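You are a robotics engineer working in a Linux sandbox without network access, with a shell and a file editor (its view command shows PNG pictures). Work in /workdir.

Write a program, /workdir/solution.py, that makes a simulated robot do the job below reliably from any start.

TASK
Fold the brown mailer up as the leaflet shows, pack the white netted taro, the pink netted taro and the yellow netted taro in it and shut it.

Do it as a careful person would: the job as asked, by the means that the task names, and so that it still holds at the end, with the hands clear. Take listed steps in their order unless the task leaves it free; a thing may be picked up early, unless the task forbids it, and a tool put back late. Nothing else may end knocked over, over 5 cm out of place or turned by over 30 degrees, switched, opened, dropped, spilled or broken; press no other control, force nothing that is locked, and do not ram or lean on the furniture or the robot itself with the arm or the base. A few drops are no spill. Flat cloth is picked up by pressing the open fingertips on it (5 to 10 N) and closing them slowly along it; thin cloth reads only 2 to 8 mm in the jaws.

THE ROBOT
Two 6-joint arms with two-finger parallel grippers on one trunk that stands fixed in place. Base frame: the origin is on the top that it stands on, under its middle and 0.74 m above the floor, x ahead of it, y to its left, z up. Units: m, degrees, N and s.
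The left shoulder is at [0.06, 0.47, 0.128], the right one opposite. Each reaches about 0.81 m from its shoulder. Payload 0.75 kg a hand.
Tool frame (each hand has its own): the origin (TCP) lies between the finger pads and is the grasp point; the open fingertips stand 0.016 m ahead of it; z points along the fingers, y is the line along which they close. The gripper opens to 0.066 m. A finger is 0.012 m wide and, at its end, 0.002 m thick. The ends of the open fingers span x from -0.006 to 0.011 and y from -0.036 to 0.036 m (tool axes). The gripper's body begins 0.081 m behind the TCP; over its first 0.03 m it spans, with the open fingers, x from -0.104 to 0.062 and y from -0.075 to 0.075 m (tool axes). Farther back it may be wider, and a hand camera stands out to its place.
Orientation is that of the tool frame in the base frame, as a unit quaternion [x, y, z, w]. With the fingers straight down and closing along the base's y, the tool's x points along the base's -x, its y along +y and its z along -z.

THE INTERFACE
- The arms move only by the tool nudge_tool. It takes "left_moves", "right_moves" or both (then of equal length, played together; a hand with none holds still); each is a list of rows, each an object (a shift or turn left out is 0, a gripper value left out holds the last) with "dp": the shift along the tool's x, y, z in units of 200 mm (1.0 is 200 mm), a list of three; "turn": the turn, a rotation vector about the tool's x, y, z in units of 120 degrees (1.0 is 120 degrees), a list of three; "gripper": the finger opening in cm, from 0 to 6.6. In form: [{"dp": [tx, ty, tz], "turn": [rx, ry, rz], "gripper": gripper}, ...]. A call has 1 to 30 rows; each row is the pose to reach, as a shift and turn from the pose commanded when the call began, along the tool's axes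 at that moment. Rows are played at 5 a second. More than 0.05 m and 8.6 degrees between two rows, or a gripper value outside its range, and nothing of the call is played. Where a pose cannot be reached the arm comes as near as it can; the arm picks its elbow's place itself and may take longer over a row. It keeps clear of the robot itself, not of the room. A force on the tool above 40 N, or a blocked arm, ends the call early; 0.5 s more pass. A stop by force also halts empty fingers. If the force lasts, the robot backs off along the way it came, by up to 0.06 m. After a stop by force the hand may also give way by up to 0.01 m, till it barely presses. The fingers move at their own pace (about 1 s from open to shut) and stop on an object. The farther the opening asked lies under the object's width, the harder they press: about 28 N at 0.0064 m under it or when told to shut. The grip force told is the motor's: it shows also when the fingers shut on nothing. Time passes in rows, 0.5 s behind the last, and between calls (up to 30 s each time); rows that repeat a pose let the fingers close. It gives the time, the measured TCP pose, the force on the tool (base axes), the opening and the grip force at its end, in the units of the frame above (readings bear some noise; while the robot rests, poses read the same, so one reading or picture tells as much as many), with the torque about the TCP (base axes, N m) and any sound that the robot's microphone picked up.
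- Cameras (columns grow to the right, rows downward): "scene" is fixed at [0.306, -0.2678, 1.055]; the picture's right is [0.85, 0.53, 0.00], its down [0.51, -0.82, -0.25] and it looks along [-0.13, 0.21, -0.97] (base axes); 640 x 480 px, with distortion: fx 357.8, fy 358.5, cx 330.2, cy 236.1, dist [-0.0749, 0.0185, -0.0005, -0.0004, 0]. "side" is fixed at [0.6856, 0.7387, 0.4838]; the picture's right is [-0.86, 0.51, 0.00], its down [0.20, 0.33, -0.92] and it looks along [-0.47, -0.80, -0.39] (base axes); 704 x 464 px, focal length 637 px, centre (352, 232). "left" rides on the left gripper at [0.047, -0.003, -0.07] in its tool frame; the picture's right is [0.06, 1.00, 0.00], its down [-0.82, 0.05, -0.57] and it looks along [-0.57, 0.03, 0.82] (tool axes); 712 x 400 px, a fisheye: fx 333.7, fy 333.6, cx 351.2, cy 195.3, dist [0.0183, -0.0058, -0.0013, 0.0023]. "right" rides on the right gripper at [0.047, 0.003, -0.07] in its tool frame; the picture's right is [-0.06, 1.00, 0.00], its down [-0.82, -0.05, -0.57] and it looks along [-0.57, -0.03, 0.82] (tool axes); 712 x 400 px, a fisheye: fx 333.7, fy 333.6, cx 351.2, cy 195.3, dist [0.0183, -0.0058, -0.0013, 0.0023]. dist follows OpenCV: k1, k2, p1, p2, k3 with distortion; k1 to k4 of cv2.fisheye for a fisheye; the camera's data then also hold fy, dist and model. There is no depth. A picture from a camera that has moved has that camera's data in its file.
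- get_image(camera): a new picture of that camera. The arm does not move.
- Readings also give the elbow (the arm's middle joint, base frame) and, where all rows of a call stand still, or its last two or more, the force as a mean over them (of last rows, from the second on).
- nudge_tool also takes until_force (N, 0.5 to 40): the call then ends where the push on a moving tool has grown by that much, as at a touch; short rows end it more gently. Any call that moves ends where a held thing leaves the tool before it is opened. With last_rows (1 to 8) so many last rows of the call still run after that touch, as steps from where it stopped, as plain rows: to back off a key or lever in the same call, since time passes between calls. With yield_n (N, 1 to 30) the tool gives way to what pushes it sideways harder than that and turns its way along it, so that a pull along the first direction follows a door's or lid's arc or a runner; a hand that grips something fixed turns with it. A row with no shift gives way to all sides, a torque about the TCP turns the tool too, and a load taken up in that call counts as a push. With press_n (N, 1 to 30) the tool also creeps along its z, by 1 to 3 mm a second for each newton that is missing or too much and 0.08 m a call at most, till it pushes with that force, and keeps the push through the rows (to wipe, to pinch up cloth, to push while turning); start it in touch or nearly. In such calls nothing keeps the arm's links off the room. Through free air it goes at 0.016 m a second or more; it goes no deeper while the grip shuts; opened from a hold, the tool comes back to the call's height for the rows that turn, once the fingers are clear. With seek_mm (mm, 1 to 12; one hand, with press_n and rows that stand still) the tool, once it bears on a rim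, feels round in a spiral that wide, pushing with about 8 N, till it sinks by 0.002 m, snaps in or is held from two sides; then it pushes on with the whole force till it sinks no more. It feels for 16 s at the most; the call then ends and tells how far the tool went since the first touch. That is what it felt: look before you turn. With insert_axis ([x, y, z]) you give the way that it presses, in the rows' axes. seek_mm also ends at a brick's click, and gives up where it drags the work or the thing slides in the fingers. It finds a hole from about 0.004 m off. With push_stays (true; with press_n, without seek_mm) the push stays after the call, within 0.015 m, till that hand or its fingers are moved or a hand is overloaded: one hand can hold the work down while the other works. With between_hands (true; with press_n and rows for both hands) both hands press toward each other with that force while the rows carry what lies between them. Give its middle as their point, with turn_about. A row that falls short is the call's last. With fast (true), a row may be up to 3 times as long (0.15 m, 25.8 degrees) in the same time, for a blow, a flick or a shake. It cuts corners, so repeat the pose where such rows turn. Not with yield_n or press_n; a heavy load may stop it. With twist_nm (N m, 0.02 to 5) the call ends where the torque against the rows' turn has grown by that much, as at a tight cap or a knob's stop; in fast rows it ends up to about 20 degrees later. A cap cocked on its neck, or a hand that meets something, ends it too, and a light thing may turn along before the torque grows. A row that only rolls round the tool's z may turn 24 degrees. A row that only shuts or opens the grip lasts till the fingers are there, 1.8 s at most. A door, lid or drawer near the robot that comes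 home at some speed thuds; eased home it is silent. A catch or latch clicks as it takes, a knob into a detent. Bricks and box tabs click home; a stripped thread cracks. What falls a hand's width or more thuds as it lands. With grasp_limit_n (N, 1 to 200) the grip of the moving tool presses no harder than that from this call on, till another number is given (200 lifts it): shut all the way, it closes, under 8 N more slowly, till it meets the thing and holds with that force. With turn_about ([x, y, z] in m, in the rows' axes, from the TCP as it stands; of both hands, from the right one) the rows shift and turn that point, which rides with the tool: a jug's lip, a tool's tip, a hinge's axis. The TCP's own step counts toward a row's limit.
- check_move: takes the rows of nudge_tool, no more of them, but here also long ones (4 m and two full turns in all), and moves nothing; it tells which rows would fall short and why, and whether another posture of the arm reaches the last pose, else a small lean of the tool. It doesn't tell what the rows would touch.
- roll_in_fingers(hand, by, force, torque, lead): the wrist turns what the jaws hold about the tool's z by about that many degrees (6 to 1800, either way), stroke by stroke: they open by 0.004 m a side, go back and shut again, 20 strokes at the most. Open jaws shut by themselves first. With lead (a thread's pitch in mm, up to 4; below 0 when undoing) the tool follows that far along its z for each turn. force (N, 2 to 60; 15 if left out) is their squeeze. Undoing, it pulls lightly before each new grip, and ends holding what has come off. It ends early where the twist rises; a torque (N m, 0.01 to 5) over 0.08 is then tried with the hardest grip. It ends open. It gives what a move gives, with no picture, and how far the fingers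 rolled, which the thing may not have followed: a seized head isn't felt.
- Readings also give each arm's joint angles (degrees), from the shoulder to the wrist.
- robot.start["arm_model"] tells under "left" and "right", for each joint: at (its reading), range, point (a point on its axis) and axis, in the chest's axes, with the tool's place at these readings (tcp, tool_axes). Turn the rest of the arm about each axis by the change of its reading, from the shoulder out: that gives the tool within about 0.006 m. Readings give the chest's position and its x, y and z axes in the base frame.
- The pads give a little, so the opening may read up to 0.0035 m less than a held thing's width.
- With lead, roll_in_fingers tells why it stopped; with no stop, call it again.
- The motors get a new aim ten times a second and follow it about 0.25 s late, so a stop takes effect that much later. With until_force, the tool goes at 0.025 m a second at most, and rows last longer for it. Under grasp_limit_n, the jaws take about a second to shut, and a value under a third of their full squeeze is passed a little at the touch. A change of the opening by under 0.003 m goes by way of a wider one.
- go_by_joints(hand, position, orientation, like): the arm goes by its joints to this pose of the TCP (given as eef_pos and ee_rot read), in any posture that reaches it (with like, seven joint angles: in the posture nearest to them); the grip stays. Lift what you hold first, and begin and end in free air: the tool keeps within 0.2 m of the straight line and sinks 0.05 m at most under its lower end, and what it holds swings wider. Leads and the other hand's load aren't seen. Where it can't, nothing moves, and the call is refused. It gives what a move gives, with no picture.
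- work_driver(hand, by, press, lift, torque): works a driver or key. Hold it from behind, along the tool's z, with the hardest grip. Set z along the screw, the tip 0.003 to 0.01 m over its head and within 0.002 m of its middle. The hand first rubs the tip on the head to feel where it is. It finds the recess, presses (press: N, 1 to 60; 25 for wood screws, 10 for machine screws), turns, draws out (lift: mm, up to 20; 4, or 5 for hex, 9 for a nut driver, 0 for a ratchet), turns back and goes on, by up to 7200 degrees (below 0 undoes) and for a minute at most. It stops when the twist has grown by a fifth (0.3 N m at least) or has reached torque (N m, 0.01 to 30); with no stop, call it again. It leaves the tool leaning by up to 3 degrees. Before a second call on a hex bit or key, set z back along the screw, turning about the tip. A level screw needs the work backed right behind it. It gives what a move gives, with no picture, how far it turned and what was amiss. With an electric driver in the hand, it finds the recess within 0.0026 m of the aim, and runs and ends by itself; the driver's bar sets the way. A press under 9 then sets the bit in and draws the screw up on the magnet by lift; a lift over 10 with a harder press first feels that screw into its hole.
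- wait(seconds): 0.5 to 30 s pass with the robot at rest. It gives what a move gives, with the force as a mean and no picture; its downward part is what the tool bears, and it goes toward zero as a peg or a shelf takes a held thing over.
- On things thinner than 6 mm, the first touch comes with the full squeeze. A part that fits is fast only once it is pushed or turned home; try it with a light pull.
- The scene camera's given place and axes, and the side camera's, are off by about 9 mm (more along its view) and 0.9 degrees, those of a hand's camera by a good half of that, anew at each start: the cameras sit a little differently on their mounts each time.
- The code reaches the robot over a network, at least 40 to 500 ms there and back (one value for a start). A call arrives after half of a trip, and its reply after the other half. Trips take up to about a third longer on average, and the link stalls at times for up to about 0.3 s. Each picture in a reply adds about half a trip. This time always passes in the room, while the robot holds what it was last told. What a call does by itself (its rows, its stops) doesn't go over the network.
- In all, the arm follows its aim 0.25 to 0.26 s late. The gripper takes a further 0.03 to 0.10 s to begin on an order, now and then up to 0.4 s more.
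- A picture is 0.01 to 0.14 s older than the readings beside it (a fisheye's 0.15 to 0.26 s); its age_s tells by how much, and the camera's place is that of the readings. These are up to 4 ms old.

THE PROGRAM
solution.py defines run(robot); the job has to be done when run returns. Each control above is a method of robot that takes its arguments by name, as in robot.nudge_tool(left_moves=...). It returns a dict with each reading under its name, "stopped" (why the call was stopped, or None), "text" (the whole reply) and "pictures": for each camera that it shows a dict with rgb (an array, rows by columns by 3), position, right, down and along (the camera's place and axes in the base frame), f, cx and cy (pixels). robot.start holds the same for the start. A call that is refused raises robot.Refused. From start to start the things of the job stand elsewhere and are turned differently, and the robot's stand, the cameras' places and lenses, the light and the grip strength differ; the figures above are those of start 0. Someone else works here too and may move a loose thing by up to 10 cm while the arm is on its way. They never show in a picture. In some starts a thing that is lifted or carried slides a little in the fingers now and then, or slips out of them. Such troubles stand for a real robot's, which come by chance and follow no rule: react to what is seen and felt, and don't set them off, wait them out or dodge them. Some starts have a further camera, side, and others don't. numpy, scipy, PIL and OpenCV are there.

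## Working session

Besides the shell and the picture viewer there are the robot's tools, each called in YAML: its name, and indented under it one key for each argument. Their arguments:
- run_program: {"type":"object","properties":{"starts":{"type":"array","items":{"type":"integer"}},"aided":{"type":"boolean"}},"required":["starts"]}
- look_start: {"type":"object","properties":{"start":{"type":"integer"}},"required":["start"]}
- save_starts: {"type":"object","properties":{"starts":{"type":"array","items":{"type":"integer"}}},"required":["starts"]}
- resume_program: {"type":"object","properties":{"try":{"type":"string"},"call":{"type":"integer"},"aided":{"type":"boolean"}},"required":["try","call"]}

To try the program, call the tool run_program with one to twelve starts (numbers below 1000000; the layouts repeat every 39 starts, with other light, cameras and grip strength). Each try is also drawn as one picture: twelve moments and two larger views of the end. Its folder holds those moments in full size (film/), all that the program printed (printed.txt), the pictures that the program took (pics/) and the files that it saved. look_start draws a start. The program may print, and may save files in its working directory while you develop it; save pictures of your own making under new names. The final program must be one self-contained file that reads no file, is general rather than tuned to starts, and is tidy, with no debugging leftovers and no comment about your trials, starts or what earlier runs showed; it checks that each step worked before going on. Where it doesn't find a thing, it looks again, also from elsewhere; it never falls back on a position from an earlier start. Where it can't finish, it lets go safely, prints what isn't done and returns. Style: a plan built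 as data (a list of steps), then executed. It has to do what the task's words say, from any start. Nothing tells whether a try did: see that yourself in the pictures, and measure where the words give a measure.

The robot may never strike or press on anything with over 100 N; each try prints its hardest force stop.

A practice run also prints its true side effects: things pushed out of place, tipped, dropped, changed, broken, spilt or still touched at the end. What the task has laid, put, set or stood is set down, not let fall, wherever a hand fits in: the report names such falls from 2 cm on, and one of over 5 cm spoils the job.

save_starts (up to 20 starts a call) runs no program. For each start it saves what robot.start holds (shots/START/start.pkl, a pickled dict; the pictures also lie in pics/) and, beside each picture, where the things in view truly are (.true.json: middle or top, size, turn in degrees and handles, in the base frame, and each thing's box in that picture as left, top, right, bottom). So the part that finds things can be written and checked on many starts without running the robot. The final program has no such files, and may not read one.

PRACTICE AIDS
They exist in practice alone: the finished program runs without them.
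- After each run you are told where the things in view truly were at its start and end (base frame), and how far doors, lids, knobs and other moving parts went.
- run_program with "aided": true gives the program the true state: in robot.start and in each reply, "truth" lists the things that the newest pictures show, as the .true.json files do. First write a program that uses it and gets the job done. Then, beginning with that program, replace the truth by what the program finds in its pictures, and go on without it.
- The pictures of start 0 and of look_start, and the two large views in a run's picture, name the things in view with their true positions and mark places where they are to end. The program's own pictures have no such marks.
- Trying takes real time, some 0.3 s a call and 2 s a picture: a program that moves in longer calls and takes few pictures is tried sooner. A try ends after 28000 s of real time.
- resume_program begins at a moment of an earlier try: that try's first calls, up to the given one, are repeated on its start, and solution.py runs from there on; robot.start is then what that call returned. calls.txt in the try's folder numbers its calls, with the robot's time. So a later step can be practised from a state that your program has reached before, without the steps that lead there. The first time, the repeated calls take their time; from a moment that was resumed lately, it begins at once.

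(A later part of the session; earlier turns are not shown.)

run_program:
  starts: [117,118,119,121,122,124,125,147]

```text
start 117: the program ran to its end; ended at 1679 s after 856 calls; force stops 0; side effects: none; picture: runs/059_start117/film.png
truly, at the start (base frame, m): brown mailer middle [0.207, -0.014, 0.002], turned 57.0 degrees; white netted taro middle [0.288, -0.323, 0.017], turned 180.0 degrees; brown mailer inside top [0.203, -0.012, 0.003], turned 57.0 degrees; pink netted taro middle [0.022, -0.268, 0.017], turned -167.0 degrees; yellow netted taro middle [0.165, 0.33, 0.018], turned -168.0 degrees; brown mailer right front ear middle [0.344, 0.04, 0.002], turned to -0.0 degrees (shut 90.0, open 0.0); brown mailer right outer wall middle [0.277, 0.095, 0.002], turned to -0.0 degrees (shut 90.0, open 0.0); brown mailer right wall top middle [0.296, 0.124, 0.002], turned to 0.0 degrees (shut 90.0, open 0.0); brown mailer right inner wall middle [0.315, 0.153, 0.002], turned to 0.0 degrees (shut 90.0, open 0.0); brown mailer front wall middle [0.28, -0.062, 0.002], turned to 0.0 degrees (shut 90.0, open 0.0); brown mailer right back ear middle [0.199, 0.134, 0.002], turned to 0.0 degrees (shut 90.0, open 0.0); brown mailer back wall middle [0.133, 0.034, 0.002], turned to -0.0 degrees (shut 90.0, open 0.0); brown mailer right lid wing middle [0.12, 0.174, 0.002], turned to 0.0 degrees (shut 90.0, open 0.0); brown mailer left front ear middle [0.214, -0.162, 0.002], turned to -0.0 degrees (shut 90.0, open 0.0); brown mailer lid middle [0.06, 0.081, 0.002], turned to -0.0 degrees (shut 90.0, open 0.0); brown mailer left outer wall middle [0.136, -0.123, 0.002], turned to -0.0 degrees (shut 90.0, open 0.0)
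truly, at the end (base frame, m): brown mailer middle [0.242, 0.0, 0.002], turned 88.0 degrees; white netted taro middle [0.247, -0.057, 0.02], turned 167.0 degrees; brown mailer inside top [0.238, 0.001, 0.003], turned 88.0 degrees; pink netted taro middle [0.232, 0.003, 0.02], turned 166.0 degrees; yellow netted taro middle [0.254, 0.064, 0.021], turned 179.0 degrees; brown mailer left wall top middle [0.238, -0.095, 0.064], turned to 93.6 degrees (shut 90.0, open 0.0); brown mailer right wall top middle [0.246, 0.096, 0.064], turned to 92.0 degrees (shut 90.0, open 0.0); brown mailer left outer wall middle [0.238, -0.098, 0.033], turned to 89.6 degrees (shut 90.0, open 0.0); brown mailer right outer wall middle [0.246, 0.099, 0.033], turned to 89.6 degrees (shut 90.0, open 0.0); brown mailer left front ear middle [0.273, -0.096, 0.034], turned to 89.5 degrees (shut 90.0, open 0.0); brown mailer right front ear middle [0.28, 0.094, 0.034], turned to 89.5 degrees (shut 90.0, open 0.0); brown mailer right back ear middle [0.215, 0.097, 0.031], turned to 89.5 degrees (shut 90.0, open 0.0); brown mailer left inner wall middle [0.239, -0.091, 0.033], turned to 85.8 degrees (shut 90.0, open 0.0); brown mailer right inner wall middle [0.246, 0.092, 0.033], turned to 87.4 degrees (shut 90.0, open 0.0); brown mailer right lid wing middle [0.245, 0.088, 0.039], turned to 89.0 degrees (shut 90.0, open 0.0); brown mailer left lid wing middle [0.238, -0.086, 0.039], turned to 91.5 degrees (shut 90.0, open 0.0)
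truly, parts that move: brown mailer right front ear turns from 90 (shut) to 0 (open) degrees: -0 at the start, -19.4 to 143.7 on the way, 89.5 at the end; brown mailer right outer wall turns from 90 (shut) to 0 (open) degrees: -0 at the start, -0 to 90.4 on the way, 89.6 at the end; brown mailer right wall top turns from 90 (shut) to 0 (open) degrees: 0 at the start, 0 to 99.1 on the way, 92 at the end; brown mailer right inner wall turns from 90 (shut) to 0 (open) degrees: 0 at the start, 0 to 98.9 on the way, 87.4 at the end; brown mailer front wall turns from 90 (shut) to 0 (open) degrees: 0 at the start, 0 to 145 on the way, 84.9 at the end; brown mailer right back ear turns from 90 (shut) to 0 (open) degrees: 0 at the start, -33.3 to 143.1 on the way, 89.5 at the end; brown mailer back wall turns from 90 (shut) to 0 (open) degrees: -0 at the start, -0.6 to 148.9 on the way, 91.2 at the end; brown mailer right lid wing turns from 90 (shut) to 0 (open) degrees: 0 at the start, 0 to 151.9 on the way, 89 at the end
The mailer is folded, packed and shut.

start 118: the program ran to its end; ended at 1674 s after 934 calls; force stops 0; side effects: none; picture: runs/059_start118/film.png
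truly, at the start (base frame, m): brown mailer middle [0.25, 0.028, 0.002], turned 62.0 degrees; white netted taro middle [0.185, -0.227, 0.017], turned 179.0 degrees; brown mailer inside top [0.247, 0.03, 0.003], turned 62.0 degrees; pink netted taro middle [0.104, -0.348, 0.017], turned -179.0 degrees; yellow netted taro middle [0.266, 0.283, 0.018], turned -178.0 degrees; brown mailer right front ear middle [0.384, 0.093, 0.002], turned to -0.0 degrees (shut 90.0, open 0.0); brown mailer right outer wall middle [0.312, 0.143, 0.002], turned to -0.0 degrees (shut 90.0, open 0.0); brown mailer right wall top middle [0.329, 0.173, 0.002], turned to 0.0 degrees (shut 90.0, open 0.0); brown mailer front wall middle [0.327, -0.013, 0.002], turned to 0.0 degrees (shut 90.0, open 0.0); brown mailer right inner wall middle [0.345, 0.204, 0.002], turned to 0.0 degrees (shut 90.0, open 0.0); brown mailer right back ear middle [0.231, 0.175, 0.002], turned to 0.0 degrees (shut 90.0, open 0.0); brown mailer left front ear middle [0.269, -0.118, 0.002], turned to -0.0 degrees (shut 90.0, open 0.0); brown mailer back wall middle [0.173, 0.07, 0.002], turned to -0.0 degrees (shut 90.0, open 0.0); brown mailer left wall top middle [0.172, -0.117, 0.002], turned to 0.0 degrees (shut 90.0, open 0.0); brown mailer left outer wall middle [0.188, -0.086, 0.002], turned to -0.0 degrees (shut 90.0, open 0.0); brown mailer left inner wall middle [0.156, -0.147, 0.002], turned to 0.0 degrees (shut 90.0, open 0.0)
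truly, at the end (base frame, m): brown mailer middle [0.242, -0.003, 0.002], turned 90.0 degrees; white netted taro middle [0.25, -0.061, 0.02], turned 173.0 degrees; brown mailer inside top [0.238, -0.003, 0.003], turned 90.0 degrees; pink netted taro middle [0.224, -0.004, 0.02], turned 177.0 degrees; yellow netted taro middle [0.244, 0.055, 0.021], turned -174.0 degrees; brown mailer left wall top middle [0.242, -0.098, 0.065], turned to 90.2 degrees (shut 90.0, open 0.0); brown mailer right wall top middle [0.242, 0.092, 0.064], turned to 93.5 degrees (shut 90.0, open 0.0); brown mailer left outer wall middle [0.242, -0.102, 0.033], turned to 89.6 degrees (shut 90.0, open 0.0); brown mailer left front ear middle [0.276, -0.098, 0.034], turned to 89.5 degrees (shut 90.0, open 0.0); brown mailer right outer wall middle [0.242, 0.095, 0.033], turned to 89.6 degrees (shut 90.0, open 0.0); brown mailer left inner wall middle [0.242, -0.095, 0.034], turned to 89.2 degrees (shut 90.0, open 0.0); brown mailer right front ear middle [0.276, 0.092, 0.034], turned to 89.5 degrees (shut 90.0, open 0.0); brown mailer left lid wing middle [0.241, -0.091, 0.039], turned to 89.0 degrees (shut 90.0, open 0.0); brown mailer left back ear middle [0.211, -0.098, 0.031], turned to 89.5 degrees (shut 90.0, open 0.0); brown mailer right inner wall middle [0.242, 0.088, 0.033], turned to 85.9 degrees (shut 90.0, open 0.0); brown mailer right lid wing middle [0.241, 0.084, 0.039], turned to 89.0 degrees (shut 90.0, open 0.0)
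truly, parts that move: brown mailer right front ear turns from 90 (shut) to 0 (open) degrees: -0 at the start, -20.9 to 145.7 on the way, 89.5 at the end; brown mailer right outer wall turns from 90 (shut) to 0 (open) degrees: -0 at the start, -0 to 90.4 on the way, 89.6 at the end; brown mailer right wall top turns from 90 (shut) to 0 (open) degrees: 0 at the start, 0 to 99 on the way, 93.5 at the end; brown mailer front wall turns from 90 (shut) to 0 (open) degrees: 0 at the start, 0 to 145.6 on the way, 85 at the end; brown mailer right inner wall turns from 90 (shut) to 0 (open) degrees: 0 at the start, 0 to 97.6 on the way, 85.9 at the end; brown mailer right back ear turns from 90 (shut) to 0 (open) degrees: 0 at the start, -33.6 to 139.1 on the way, 89.5 at the end; brown mailer left front ear turns from 90 (shut) to 0 (open) degrees: -0 at the start, -20.9 to 139.6 on the way, 89.5 at the end; brown mailer back wall turns from 90 (shut) to 0 (open) degrees: -0 at the start, -1.3 to 146.9 on the way, 91.2 at the end
The mailer is folded, packed and shut.

start 119: the program ran to its end; ended at 1650 s after 972 calls; force stops 0; side effects: none; picture: runs/059_start119/film.png
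truly, at the start (base frame, m): brown mailer middle [0.255, -0.071, 0.002], turned 71.0 degrees; white netted taro middle [0.277, -0.376, 0.017], turned 145.0 degrees; brown mailer inside top [0.251, -0.07, 0.003], turned 71.0 degrees; pink netted taro middle [0.115, -0.26, 0.017], turned -153.0 degrees; yellow netted taro middle [0.217, 0.283, 0.018], turned -131.0 degrees; brown mailer right front ear middle [0.376, 0.014, 0.002], turned to -0.0 degrees (shut 90.0, open 0.0); brown mailer right outer wall middle [0.298, 0.052, 0.002], turned to -0.0 degrees (shut 90.0, open 0.0); brown mailer right wall top middle [0.309, 0.085, 0.002], turned to 0.0 degrees (shut 90.0, open 0.0); brown mailer right inner wall middle [0.32, 0.117, 0.002], turned to 0.0 degrees (shut 90.0, open 0.0); brown mailer front wall middle [0.338, -0.1, 0.002], turned to 0.0 degrees (shut 90.0, open 0.0); brown mailer right back ear middle [0.212, 0.071, 0.002], turned to 0.0 degrees (shut 90.0, open 0.0); brown mailer back wall middle [0.172, -0.042, 0.002], turned to -0.0 degrees (shut 90.0, open 0.0); brown mailer right lid wing middle [0.126, 0.091, 0.002], turned to 0.0 degrees (shut 90.0, open 0.0); brown mailer left front ear middle [0.297, -0.213, 0.002], turned to -0.0 degrees (shut 90.0, open 0.0); brown mailer left outer wall middle [0.212, -0.194, 0.002], turned to -0.0 degrees (shut 90.0, open 0.0); brown mailer lid middle [0.09, -0.014, 0.002], turned to -0.0 degrees (shut 90.0, open 0.0)
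truly, at the end (base frame, m): brown mailer middle [0.247, 0.009, 0.002], turned 84.0 degrees; white netted taro middle [0.248, -0.052, 0.02], turned 168.0 degrees; brown mailer inside top [0.243, 0.009, 0.003], turned 84.0 degrees; pink netted taro middle [0.234, 0.011, 0.02], turned 164.0 degrees; yellow netted taro middle [0.258, 0.071, 0.021], turned -178.0 degrees; brown mailer right wall top middle [0.257, 0.104, 0.064], turned to 93.5 degrees (shut 90.0, open 0.0); brown mailer right outer wall middle [0.257, 0.107, 0.033], turned to 89.6 degrees (shut 90.0, open 0.0); brown mailer left wall top middle [0.237, -0.086, 0.064], turned to 93.4 degrees (shut 90.0, open 0.0); brown mailer right back ear middle [0.226, 0.107, 0.031], turned to 89.5 degrees (shut 90.0, open 0.0); brown mailer right lid wing middle [0.255, 0.096, 0.039], turned to 89.0 degrees (shut 90.0, open 0.0); brown mailer right inner wall middle [0.257, 0.1, 0.033], turned to 85.9 degrees (shut 90.0, open 0.0); brown mailer right front ear middle [0.291, 0.1, 0.034], turned to 89.5 degrees (shut 90.0, open 0.0); brown mailer left front ear middle [0.271, -0.089, 0.034], turned to 89.5 degrees (shut 90.0, open 0.0); brown mailer left outer wall middle [0.237, -0.089, 0.033], turned to 89.6 degrees (shut 90.0, open 0.0); brown mailer left inner wall middle [0.238, -0.082, 0.033], turned to 86.0 degrees (shut 90.0, open 0.0); brown mailer left lid wing middle [0.237, -0.077, 0.039], turned to 90.0 degrees (shut 90.0, open 0.0)
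truly, parts that move: brown mailer right front ear turns from 90 (shut) to 0 (open) degrees: -0 at the start, -21.3 to 138.5 on the way, 89.5 at the end; brown mailer right outer wall turns from 90 (shut) to 0 (open) degrees: -0 at the start, -0.1 to 90.4 on the way, 89.6 at the end; brown mailer right wall top turns from 90 (shut) to 0 (open) degrees: 0 at the start, 0 to 98.5 on the way, 93.5 at the end; brown mailer right inner wall turns from 90 (shut) to 0 (open) degrees: 0 at the start, -0.1 to 98 on the way, 85.9 at the end; brown mailer front wall turns from 90 (shut) to 0 (open) degrees: 0 at the start, 0 to 145.7 on the way, 84.9 at the end; brown mailer right back ear turns from 90 (shut) to 0 (open) degrees: 0 at the start, -31.3 to 141.7 on the way, 89.5 at the end; brown mailer back wall turns from 90 (shut) to 0 (open) degrees: -0 at the start, -0.1 to 148.1 on the way, 91.2 at the end; brown mailer right lid wing turns from 90 (shut) to 0 (open) degrees: 0 at the start, 0 to 148.4 on the way, 89 at the end
Trouble in "roll over the right side wall": the finger did not get under the side flap
The mailer is folded, packed and shut.

start 121: the program ran to its end; ended at 1606 s after 916 calls; force stops 0; side effects: none; picture: runs/059_start121/film.png
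truly, at the start (base frame, m): brown mailer middle [0.21, 0.025, 0.002], turned 97.0 degrees; white netted taro middle [0.256, -0.27, 0.017], turned 152.0 degrees; brown mailer inside top [0.206, 0.025, 0.003], turned 97.0 degrees; pink netted taro middle [0.02, -0.159, 0.017], turned 172.0 degrees; yellow netted taro middle [0.154, 0.281, 0.018], turned -175.0 degrees; brown mailer right front ear middle [0.283, 0.154, 0.002], turned to -0.0 degrees (shut 90.0, open 0.0); brown mailer front wall middle [0.298, 0.035, 0.002], turned to 0.0 degrees (shut 90.0, open 0.0); brown mailer left front ear middle [0.311, -0.084, 0.002], turned to -0.0 degrees (shut 90.0, open 0.0); brown mailer right outer wall middle [0.195, 0.154, 0.002], turned to -0.0 degrees (shut 90.0, open 0.0); brown mailer left inner wall middle [0.234, -0.173, 0.002], turned to 0.0 degrees (shut 90.0, open 0.0); brown mailer right wall top middle [0.191, 0.189, 0.002], turned to 0.0 degrees (shut 90.0, open 0.0); brown mailer left wall top middle [0.23, -0.139, 0.002], turned to 0.0 degrees (shut 90.0, open 0.0); brown mailer left outer wall middle [0.226, -0.104, 0.002], turned to -0.0 degrees (shut 90.0, open 0.0); brown mailer right inner wall middle [0.187, 0.223, 0.002], turned to 0.0 degrees (shut 90.0, open 0.0); brown mailer right back ear middle [0.11, 0.134, 0.002], turned to 0.0 degrees (shut 90.0, open 0.0); brown mailer back wall middle [0.123, 0.015, 0.002], turned to -0.0 degrees (shut 90.0, open 0.0)
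truly, at the end (base frame, m): brown mailer middle [0.246, 0.001, 0.002], turned 86.0 degrees; white netted taro middle [0.247, -0.054, 0.02], turned 169.0 degrees; brown mailer inside top [0.242, 0.001, 0.003], turned 86.0 degrees; pink netted taro middle [0.235, 0.005, 0.02], turned 175.0 degrees; yellow netted taro middle [0.261, 0.063, 0.021], turned -178.0 degrees; brown mailer right wall top middle [0.254, 0.096, 0.064], turned to 91.8 degrees (shut 90.0, open 0.0); brown mailer left wall top middle [0.239, -0.094, 0.065], turned to 89.4 degrees (shut 90.0, open 0.0); brown mailer right outer wall middle [0.254, 0.099, 0.033], turned to 89.6 degrees (shut 90.0, open 0.0); brown mailer left outer wall middle [0.239, -0.097, 0.033], turned to 89.6 degrees (shut 90.0, open 0.0); brown mailer left front ear middle [0.273, -0.097, 0.034], turned to 89.5 degrees (shut 90.0, open 0.0); brown mailer right back ear middle [0.223, 0.098, 0.031], turned to 89.5 degrees (shut 90.0, open 0.0); brown mailer right inner wall middle [0.253, 0.092, 0.033], turned to 87.5 degrees (shut 90.0, open 0.0); brown mailer right lid wing middle [0.252, 0.088, 0.039], turned to 89.3 degrees (shut 90.0, open 0.0); brown mailer right front ear middle [0.288, 0.093, 0.034], turned to 89.5 degrees (shut 90.0, open 0.0); brown mailer left inner wall middle [0.239, -0.09, 0.034], turned to 90.0 degrees (shut 90.0, open 0.0); brown mailer left lid wing middle [0.239, -0.086, 0.039], turned to 89.5 degrees (shut 90.0, open 0.0)
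truly, parts that move: brown mailer right front ear turns from 90 (shut) to 0 (open) degrees: -0 at the start, -23 to 144 on the way, 89.5 at the end; brown mailer front wall turns from 90 (shut) to 0 (open) degrees: 0 at the start, 0 to 146.3 on the way, 85.1 at the end; brown mailer left front ear turns from 90 (shut) to 0 (open) degrees: -0 at the start, -23 to 140.9 on the way, 89.5 at the end; brown mailer right outer wall turns from 90 (shut) to 0 (open) degrees: -0 at the start, -0 to 90.4 on the way, 89.6 at the end; brown mailer left inner wall turns from 90 (shut) to 0 (open) degrees: 0 at the start, 0 to 98.8 on the way, 90 at the end; brown mailer right wall top turns from 90 (shut) to 0 (open) degrees: 0 at the start, 0 to 98.5 on the way, 91.8 at the end; brown mailer left wall top turns from 90 (shut) to 0 (open) degrees: 0 at the start, 0 to 98.1 on the way, 89.4 at the end; brown mailer left outer wall turns from 90 (shut) to 0 (open) degrees: -0 at the start, -0 to 90.4 on the way, 89.6 at the end
The mailer is folded, packed and shut.

start 122: the program ran to its end; ended at 1612 s after 908 calls; force stops 0; side effects: none; picture: runs/059_start122/film.png
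truly, at the start (base frame, m): brown mailer middle [0.197, 0.126, 0.002], turned 83.0 degrees; white netted taro middle [0.277, -0.214, 0.017], turned -166.0 degrees; brown mailer inside top [0.193, 0.126, 0.003], turned 83.0 degrees; pink netted taro middle [0.12, -0.236, 0.017], turned -148.0 degrees; yellow netted taro middle [0.216, 0.404, 0.018], turned 175.0 degrees; brown mailer left front ear middle [0.268, -0.004, 0.002], turned to -0.0 degrees (shut 90.0, open 0.0); brown mailer left wall top middle [0.176, -0.038, 0.002], turned to 0.0 degrees (shut 90.0, open 0.0); brown mailer left outer wall middle [0.181, -0.003, 0.002], turned to -0.0 degrees (shut 90.0, open 0.0); brown mailer left inner wall middle [0.172, -0.072, 0.002], turned to 0.0 degrees (shut 90.0, open 0.0); brown mailer front wall middle [0.284, 0.115, 0.002], turned to 0.0 degrees (shut 90.0, open 0.0); brown mailer right front ear middle [0.299, 0.234, 0.002], turned to -0.0 degrees (shut 90.0, open 0.0); brown mailer right wall top middle [0.218, 0.289, 0.002], turned to 0.0 degrees (shut 90.0, open 0.0); brown mailer right inner wall middle [0.223, 0.323, 0.002], turned to 0.0 degrees (shut 90.0, open 0.0); brown mailer right outer wall middle [0.214, 0.255, 0.002], turned to -0.0 degrees (shut 90.0, open 0.0); brown mailer left back ear middle [0.096, 0.018, 0.002], turned to 0.0 degrees (shut 90.0, open 0.0); brown mailer right back ear middle [0.127, 0.256, 0.002], turned to 0.0 degrees (shut 90.0, open 0.0)
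truly, at the end (base frame, m): brown mailer middle [0.237, -0.003, 0.002], turned 88.0 degrees; white netted taro middle [0.241, -0.057, 0.02], turned 172.0 degrees; brown mailer inside top [0.233, -0.003, 0.003], turned 88.0 degrees; pink netted taro middle [0.221, 0.001, 0.02], turned 174.0 degrees; yellow netted taro middle [0.245, 0.058, 0.021], turned -180.0 degrees; brown mailer left wall top middle [0.234, -0.098, 0.065], turned to 89.8 degrees (shut 90.0, open 0.0); brown mailer right wall top middle [0.24, 0.092, 0.064], turned to 93.8 degrees (shut 90.0, open 0.0); brown mailer left outer wall middle [0.234, -0.102, 0.033], turned to 89.6 degrees (shut 90.0, open 0.0); brown mailer left front ear middle [0.268, -0.099, 0.034], turned to 89.5 degrees (shut 90.0, open 0.0); brown mailer right outer wall middle [0.24, 0.095, 0.033], turned to 89.6 degrees (shut 90.0, open 0.0); brown mailer left inner wall middle [0.234, -0.095, 0.034], turned to 89.6 degrees (shut 90.0, open 0.0); brown mailer left lid wing middle [0.233, -0.089, 0.039], turned to 91.7 degrees (shut 90.0, open 0.0); brown mailer left back ear middle [0.203, -0.097, 0.031], turned to 89.5 degrees (shut 90.0, open 0.0); brown mailer right front ear middle [0.274, 0.091, 0.034], turned to 89.5 degrees (shut 90.0, open 0.0); brown mailer right back ear middle [0.209, 0.093, 0.031], turned to 89.5 degrees (shut 90.0, open 0.0); brown mailer right inner wall middle [0.24, 0.088, 0.033], turned to 85.6 degrees (shut 90.0, open 0.0)
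truly, parts that move: brown mailer left front ear turns from 90 (shut) to 0 (open) degrees: -0 at the start, -20.6 to 140.4 on the way, 89.5 at the end; brown mailer left wall top turns from 90 (shut) to 0 (open) degrees: 0 at the start, 0 to 97.3 on the way, 89.8 at the end; brown mailer left outer wall turns from 90 (shut) to 0 (open) degrees: -0 at the start, -0.1 to 90.4 on the way, 89.6 at the end; brown mailer left inner wall turns from 90 (shut) to 0 (open) degrees: 0 at the start, 0 to 97.7 on the way, 89.6 at the end; brown mailer front wall turns from 90 (shut) to 0 (open) degrees: 0 at the start, 0 to 145.4 on the way, 85.3 at the end; brown mailer right front ear turns from 90 (shut) to 0 (open) degrees: -0 at the start, -20.6 to 142.7 on the way, 89.5 at the end; brown mailer right wall top turns from 90 (shut) to 0 (open) degrees: 0 at the start, 0 to 98.4 on the way, 93.8 at the end; brown mailer right inner wall turns from 90 (shut) to 0 (open) degrees: 0 at the start, 0 to 98 on the way, 85.6 at the end
The mailer is folded, packed and shut.

start 124: the program ran to its end; ended at 1459 s after 895 calls; force stops 0; side effects: none; picture: runs/059_start124/film.png
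truly, at the start (base frame, m): brown mailer middle [0.194, 0.028, 0.002], turned 112.0 degrees; white netted taro middle [0.277, -0.233, 0.017], turned 173.0 degrees; brown mailer inside top [0.19, 0.026, 0.003], turned 112.0 degrees; pink netted taro middle [0.049, -0.259, 0.017], turned 152.0 degrees; yellow netted taro middle [0.284, 0.383, 0.018], turned 163.0 degrees; brown mailer left inner wall middle [0.268, -0.157, 0.002], turned to 0.0 degrees (shut 90.0, open 0.0); brown mailer left wall top middle [0.255, -0.125, 0.002], turned to 0.0 degrees (shut 90.0, open 0.0); brown mailer left outer wall middle [0.242, -0.093, 0.002], turned to -0.0 degrees (shut 90.0, open 0.0); brown mailer left front ear middle [0.319, -0.051, 0.002], turned to -0.0 degrees (shut 90.0, open 0.0); brown mailer right front ear middle [0.23, 0.171, 0.002], turned to -0.0 degrees (shut 90.0, open 0.0); brown mailer front wall middle [0.275, 0.06, 0.002], turned to 0.0 degrees (shut 90.0, open 0.0); brown mailer left back ear middle [0.158, -0.116, 0.002], turned to 0.0 degrees (shut 90.0, open 0.0); brown mailer right outer wall middle [0.145, 0.149, 0.002], turned to -0.0 degrees (shut 90.0, open 0.0); brown mailer right wall top middle [0.133, 0.181, 0.002], turned to 0.0 degrees (shut 90.0, open 0.0); brown mailer left lid wing middle [0.072, -0.139, 0.002], turned to 0.0 degrees (shut 90.0, open 0.0); brown mailer back wall middle [0.112, -0.005, 0.002], turned to -0.0 degrees (shut 90.0, open 0.0)
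truly, at the end (base frame, m): brown mailer middle [0.251, 0.001, 0.002], turned 84.0 degrees; white netted taro middle [0.248, -0.055, 0.02], turned 168.0 degrees; brown mailer inside top [0.247, 0.001, 0.003], turned 84.0 degrees; pink netted taro middle [0.234, 0.005, 0.02], turned 165.0 degrees; yellow netted taro middle [0.26, 0.063, 0.021], turned 179.0 degrees; brown mailer right wall top middle [0.26, 0.096, 0.064], turned to 93.6 degrees (shut 90.0, open 0.0); brown mailer left wall top middle [0.242, -0.094, 0.065], turned to 89.4 degrees (shut 90.0, open 0.0); brown mailer right outer wall middle [0.261, 0.099, 0.033], turned to 89.6 degrees (shut 90.0, open 0.0); brown mailer left outer wall middle [0.241, -0.097, 0.033], turned to 89.6 degrees (shut 90.0, open 0.0); brown mailer left front ear middle [0.276, -0.097, 0.034], turned to 89.5 degrees (shut 90.0, open 0.0); brown mailer right back ear middle [0.23, 0.099, 0.031], turned to 89.5 degrees (shut 90.0, open 0.0); brown mailer right inner wall middle [0.26, 0.092, 0.033], turned to 85.7 degrees (shut 90.0, open 0.0); brown mailer right lid wing middle [0.259, 0.088, 0.039], turned to 89.0 degrees (shut 90.0, open 0.0); brown mailer left inner wall middle [0.242, -0.09, 0.034], turned to 90.0 degrees (shut 90.0, open 0.0); brown mailer left lid wing middle [0.242, -0.085, 0.039], turned to 90.5 degrees (shut 90.0, open 0.0); brown mailer right front ear middle [0.294, 0.092, 0.034], turned to 89.5 degrees (shut 90.0, open 0.0)
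truly, parts that move: brown mailer left inner wall turns from 90 (shut) to 0 (open) degrees: 0 at the start, 0 to 103.6 on the way, 90 at the end; brown mailer left wall top turns from 90 (shut) to 0 (open) degrees: 0 at the start, 0 to 98.4 on the way, 89.4 at the end; brown mailer left outer wall turns from 90 (shut) to 0 (open) degrees: -0 at the start, -0 to 90.4 on the way, 89.6 at the end; brown mailer left front ear turns from 90 (shut) to 0 (open) degrees: -0 at the start, -19 to 148.6 on the way, 89.5 at the end; brown mailer right front ear turns from 90 (shut) to 0 (open) degrees: -0 at the start, -19 to 139.6 on the way, 89.5 at the end; brown mailer front wall turns from 90 (shut) to 0 (open) degrees: 0 at the start, 0 to 144.9 on the way, 84.9 at the end; brown mailer left back ear turns from 90 (shut) to 0 (open) degrees: 0 at the start, -27.8 to 143 on the way, 89.5 at the end; brown mailer right outer wall turns from 90 (shut) to 0 (open) degrees: -0 at the start, -0 to 90.4 on the way, 89.6 at the end
The mailer is folded, packed and shut.

start 125: the program ran to its end; ended at 1485 s after 839 calls; force stops 0; side effects: none; picture: runs/059_start125/film.png
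truly, at the start (base frame, m): brown mailer middle [0.232, -0.049, 0.002], turned 76.0 degrees; white netted taro middle [0.268, -0.319, 0.017], turned 153.0 degrees; brown mailer inside top [0.228, -0.048, 0.003], turned 76.0 degrees; pink netted taro middle [0.037, -0.264, 0.017], turned -159.0 degrees; yellow netted taro middle [0.213, 0.312, 0.018], turned 157.0 degrees; brown mailer right front ear middle [0.345, 0.045, 0.002], turned to -0.0 degrees (shut 90.0, open 0.0); brown mailer right outer wall middle [0.264, 0.077, 0.002], turned to -0.0 degrees (shut 90.0, open 0.0); brown mailer front wall middle [0.317, -0.071, 0.002], turned to 0.0 degrees (shut 90.0, open 0.0); brown mailer right wall top middle [0.273, 0.11, 0.002], turned to 0.0 degrees (shut 90.0, open 0.0); brown mailer right inner wall middle [0.281, 0.144, 0.002], turned to 0.0 degrees (shut 90.0, open 0.0); brown mailer right back ear middle [0.178, 0.089, 0.002], turned to 0.0 degrees (shut 90.0, open 0.0); brown mailer back wall middle [0.146, -0.027, 0.002], turned to -0.0 degrees (shut 90.0, open 0.0); brown mailer left front ear middle [0.286, -0.187, 0.002], turned to -0.0 degrees (shut 90.0, open 0.0); brown mailer left outer wall middle [0.199, -0.175, 0.002], turned to -0.0 degrees (shut 90.0, open 0.0); brown mailer left inner wall middle [0.182, -0.242, 0.002], turned to 0.0 degrees (shut 90.0, open 0.0); brown mailer right lid wing middle [0.09, 0.101, 0.002], turned to 0.0 degrees (shut 90.0, open 0.0)
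truly, at the end (base frame, m): brown mailer middle [0.256, -0.001, 0.002], turned 86.0 degrees; white netted taro middle [0.255, -0.056, 0.02], turned 176.0 degrees; brown mailer inside top [0.252, -0.001, 0.003], turned 86.0 degrees; pink netted taro middle [0.241, 0.003, 0.02], turned 169.0 degrees; yellow netted taro middle [0.27, 0.051, 0.021], turned 179.0 degrees; brown mailer left wall top middle [0.249, -0.096, 0.064], turned to 92.5 degrees (shut 90.0, open 0.0); brown mailer right wall top middle [0.263, 0.094, 0.064], turned to 93.2 degrees (shut 90.0, open 0.0); brown mailer left outer wall middle [0.248, -0.099, 0.033], turned to 89.6 degrees (shut 90.0, open 0.0); brown mailer left front ear middle [0.283, -0.098, 0.034], turned to 89.5 degrees (shut 90.0, open 0.0); brown mailer right outer wall middle [0.263, 0.097, 0.033], turned to 89.6 degrees (shut 90.0, open 0.0); brown mailer right back ear middle [0.232, 0.096, 0.031], turned to 89.5 degrees (shut 90.0, open 0.0); brown mailer left inner wall middle [0.249, -0.092, 0.033], turned to 86.8 degrees (shut 90.0, open 0.0); brown mailer left lid wing middle [0.248, -0.087, 0.039], turned to 91.6 degrees (shut 90.0, open 0.0); brown mailer left back ear middle [0.218, -0.094, 0.031], turned to 89.5 degrees (shut 90.0, open 0.0); brown mailer right inner wall middle [0.262, 0.09, 0.033], turned to 86.1 degrees (shut 90.0, open 0.0); brown mailer right lid wing middle [0.261, 0.085, 0.039], turned to 92.3 degrees (shut 90.0, open 0.0)
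truly, parts that move: brown mailer right front ear turns from 90 (shut) to 0 (open) degrees: -0 at the start, -21.1 to 145.7 on the way, 89.5 at the end; brown mailer right outer wall turns from 90 (shut) to 0 (open) degrees: -0 at the start, -0 to 90.4 on the way, 89.6 at the end; brown mailer front wall turns from 90 (shut) to 0 (open) degrees: 0 at the start, 0 to 145.6 on the way, 84.8 at the end; brown mailer right wall top turns from 90 (shut) to 0 (open) degrees: 0 at the start, 0 to 98.6 on the way, 93.2 at the end; brown mailer right inner wall turns from 90 (shut) to 0 (open) degrees: 0 at the start, -0.1 to 99.3 on the way, 86.1 at the end; brown mailer right back ear turns from 90 (shut) to 0 (open) degrees: 0 at the start, -33.5 to 140 on the way, 89.5 at the end; brown mailer back wall turns from 90 (shut) to 0 (open) degrees: -0 at the start, -0.1 to 149.3 on the way, 91.2 at the end; brown mailer left front ear turns from 90 (shut) to 0 (open) degrees: -0 at the start, -21.1 to 145.3 on the way, 89.5 at the end
The mailer is folded, packed and shut.

start 147: the program ran to its end; ended at 1834 s after 955 calls; force stops 0; side effects: none; picture: runs/059_start147/film.png
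truly, at the start (base frame, m): brown mailer middle [0.282, -0.074, 0.002], turned 91.0 degrees; white netted taro middle [0.111, -0.352, 0.017], turned 164.0 degrees; brown mailer inside top [0.278, -0.074, 0.003], turned 91.0 degrees; pink netted taro middle [0.081, -0.258, 0.017], turned -180.0 degrees; yellow netted taro middle [0.265, 0.317, 0.018], turned -129.0 degrees; brown mailer right outer wall middle [0.279, 0.056, 0.002], turned to -0.0 degrees (shut 90.0, open 0.0); brown mailer right front ear middle [0.366, 0.048, 0.002], turned to -0.0 degrees (shut 90.0, open 0.0); brown mailer right wall top middle [0.278, 0.091, 0.002], turned to 0.0 degrees (shut 90.0, open 0.0); brown mailer front wall middle [0.369, -0.072, 0.002], turned to -0.0 degrees (shut 90.0, open 0.0); brown mailer right back ear middle [0.192, 0.044, 0.002], turned to 0.0 degrees (shut 90.0, open 0.0); brown mailer back wall middle [0.194, -0.076, 0.002], turned to -0.0 degrees (shut 90.0, open 0.0); brown mailer right inner wall middle [0.277, 0.125, 0.002], turned to 0.0 degrees (shut 90.0, open 0.0); brown mailer right lid wing middle [0.104, 0.032, 0.002], turned to 0.0 degrees (shut 90.0, open 0.0); brown mailer lid middle [0.107, -0.078, 0.002], turned to -0.0 degrees (shut 90.0, open 0.0); brown mailer left outer wall middle [0.285, -0.204, 0.002], turned to -0.0 degrees (shut 90.0, open 0.0); brown mailer left front ear middle [0.371, -0.192, 0.002], turned to -0.0 degrees (shut 90.0, open 0.0)
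truly, at the end (base frame, m): brown mailer middle [0.239, 0.003, 0.002], turned 90.0 degrees; white netted taro middle [0.249, -0.05, 0.02], turned -4.0 degrees; brown mailer inside top [0.235, 0.003, 0.003], turned 90.0 degrees; pink netted taro middle [0.222, 0.006, 0.02], turned 170.0 degrees; yellow netted taro middle [0.241, 0.067, 0.021], turned 178.0 degrees; brown mailer right wall top middle [0.239, 0.098, 0.065], turned to 89.9 degrees (shut 90.0, open 0.0); brown mailer left wall top middle [0.239, -0.092, 0.065], turned to 87.6 degrees (shut 90.0, open 0.0); brown mailer right outer wall middle [0.239, 0.101, 0.033], turned to 89.6 degrees (shut 90.0, open 0.0); brown mailer right front ear middle [0.274, 0.098, 0.034], turned to 89.5 degrees (shut 90.0, open 0.0); brown mailer left outer wall middle [0.239, -0.096, 0.033], turned to 89.6 degrees (shut 90.0, open 0.0); brown mailer right inner wall middle [0.239, 0.094, 0.034], turned to 89.5 degrees (shut 90.0, open 0.0); brown mailer right lid wing middle [0.238, 0.09, 0.039], turned to 89.1 degrees (shut 90.0, open 0.0); brown mailer right back ear middle [0.208, 0.098, 0.031], turned to 89.5 degrees (shut 90.0, open 0.0); brown mailer left front ear middle [0.273, -0.092, 0.034], turned to 89.5 degrees (shut 90.0, open 0.0); brown mailer left inner wall middle [0.239, -0.088, 0.034], turned to 91.7 degrees (shut 90.0, open 0.0); brown mailer left lid wing middle [0.238, -0.084, 0.039], turned to 90.2 degrees (shut 90.0, open 0.0)
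truly, parts that move: brown mailer right outer wall turns from 90 (shut) to 0 (open) degrees: -0 at the start, -0 to 90.4 on the way, 89.6 at the end; brown mailer right front ear turns from 90 (shut) to 0 (open) degrees: -0 at the start, -17.1 to 136.3 on the way, 89.5 at the end; brown mailer right wall top turns from 90 (shut) to 0 (open) degrees: 0 at the start, 0 to 98.9 on the way, 89.9 at the end; brown mailer front wall turns from 90 (shut) to 0 (open) degrees: -0 at the start, -0 to 144.2 on the way, 84.1 at the end; brown mailer right back ear turns from 90 (shut) to 0 (open) degrees: 0 at the start, -32.6 to 142.3 on the way, 89.5 at the end; brown mailer back wall turns from 90 (shut) to 0 (open) degrees: -0 at the start, -0.5 to 147.9 on the way, 91.2 at the end; brown mailer right inner wall turns from 90 (shut) to 0 (open) degrees: 0 at the start, 0 to 109.4 on the way, 89.5 at the end; brown mailer right lid wing turns from 90 (shut) to 0 (open) degrees: 0 at the start, 0 to 150.6 on the way, 89.1 at the end
The mailer is folded, packed and shut.
```

```bash
cd /workdir && python - <<'EOF'
import cv2,glob,numpy as np
ims=[]
for d in sorted(glob.glob('runs/059_*')):
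    last=lambda c:max(glob.glob(f'{d}/pics/*_{c}.png'),key=lambda n:int(n.split('/')[-1].split('_')[0]))
    a=cv2.resize(cv2.imread(last('scene'))[130:290,240:440],(300,240),interpolation=cv2.INTER_CUBIC)
    b=cv2.resize(cv2.imread(last('right'))[20:260,230:530],(300,240))
    cv2.putText(a,d[-3:],(5,20),0,.7,(0,0,255),2);ims.append(np.hstack([a,b]))
ims.append(ims[0]*0)
cv2.imwrite('v/ends59.png',np.vstack([np.hstack(ims[i:i+3]) for i in (0,3,6)]))
EOF
```

```text
(no output)
```

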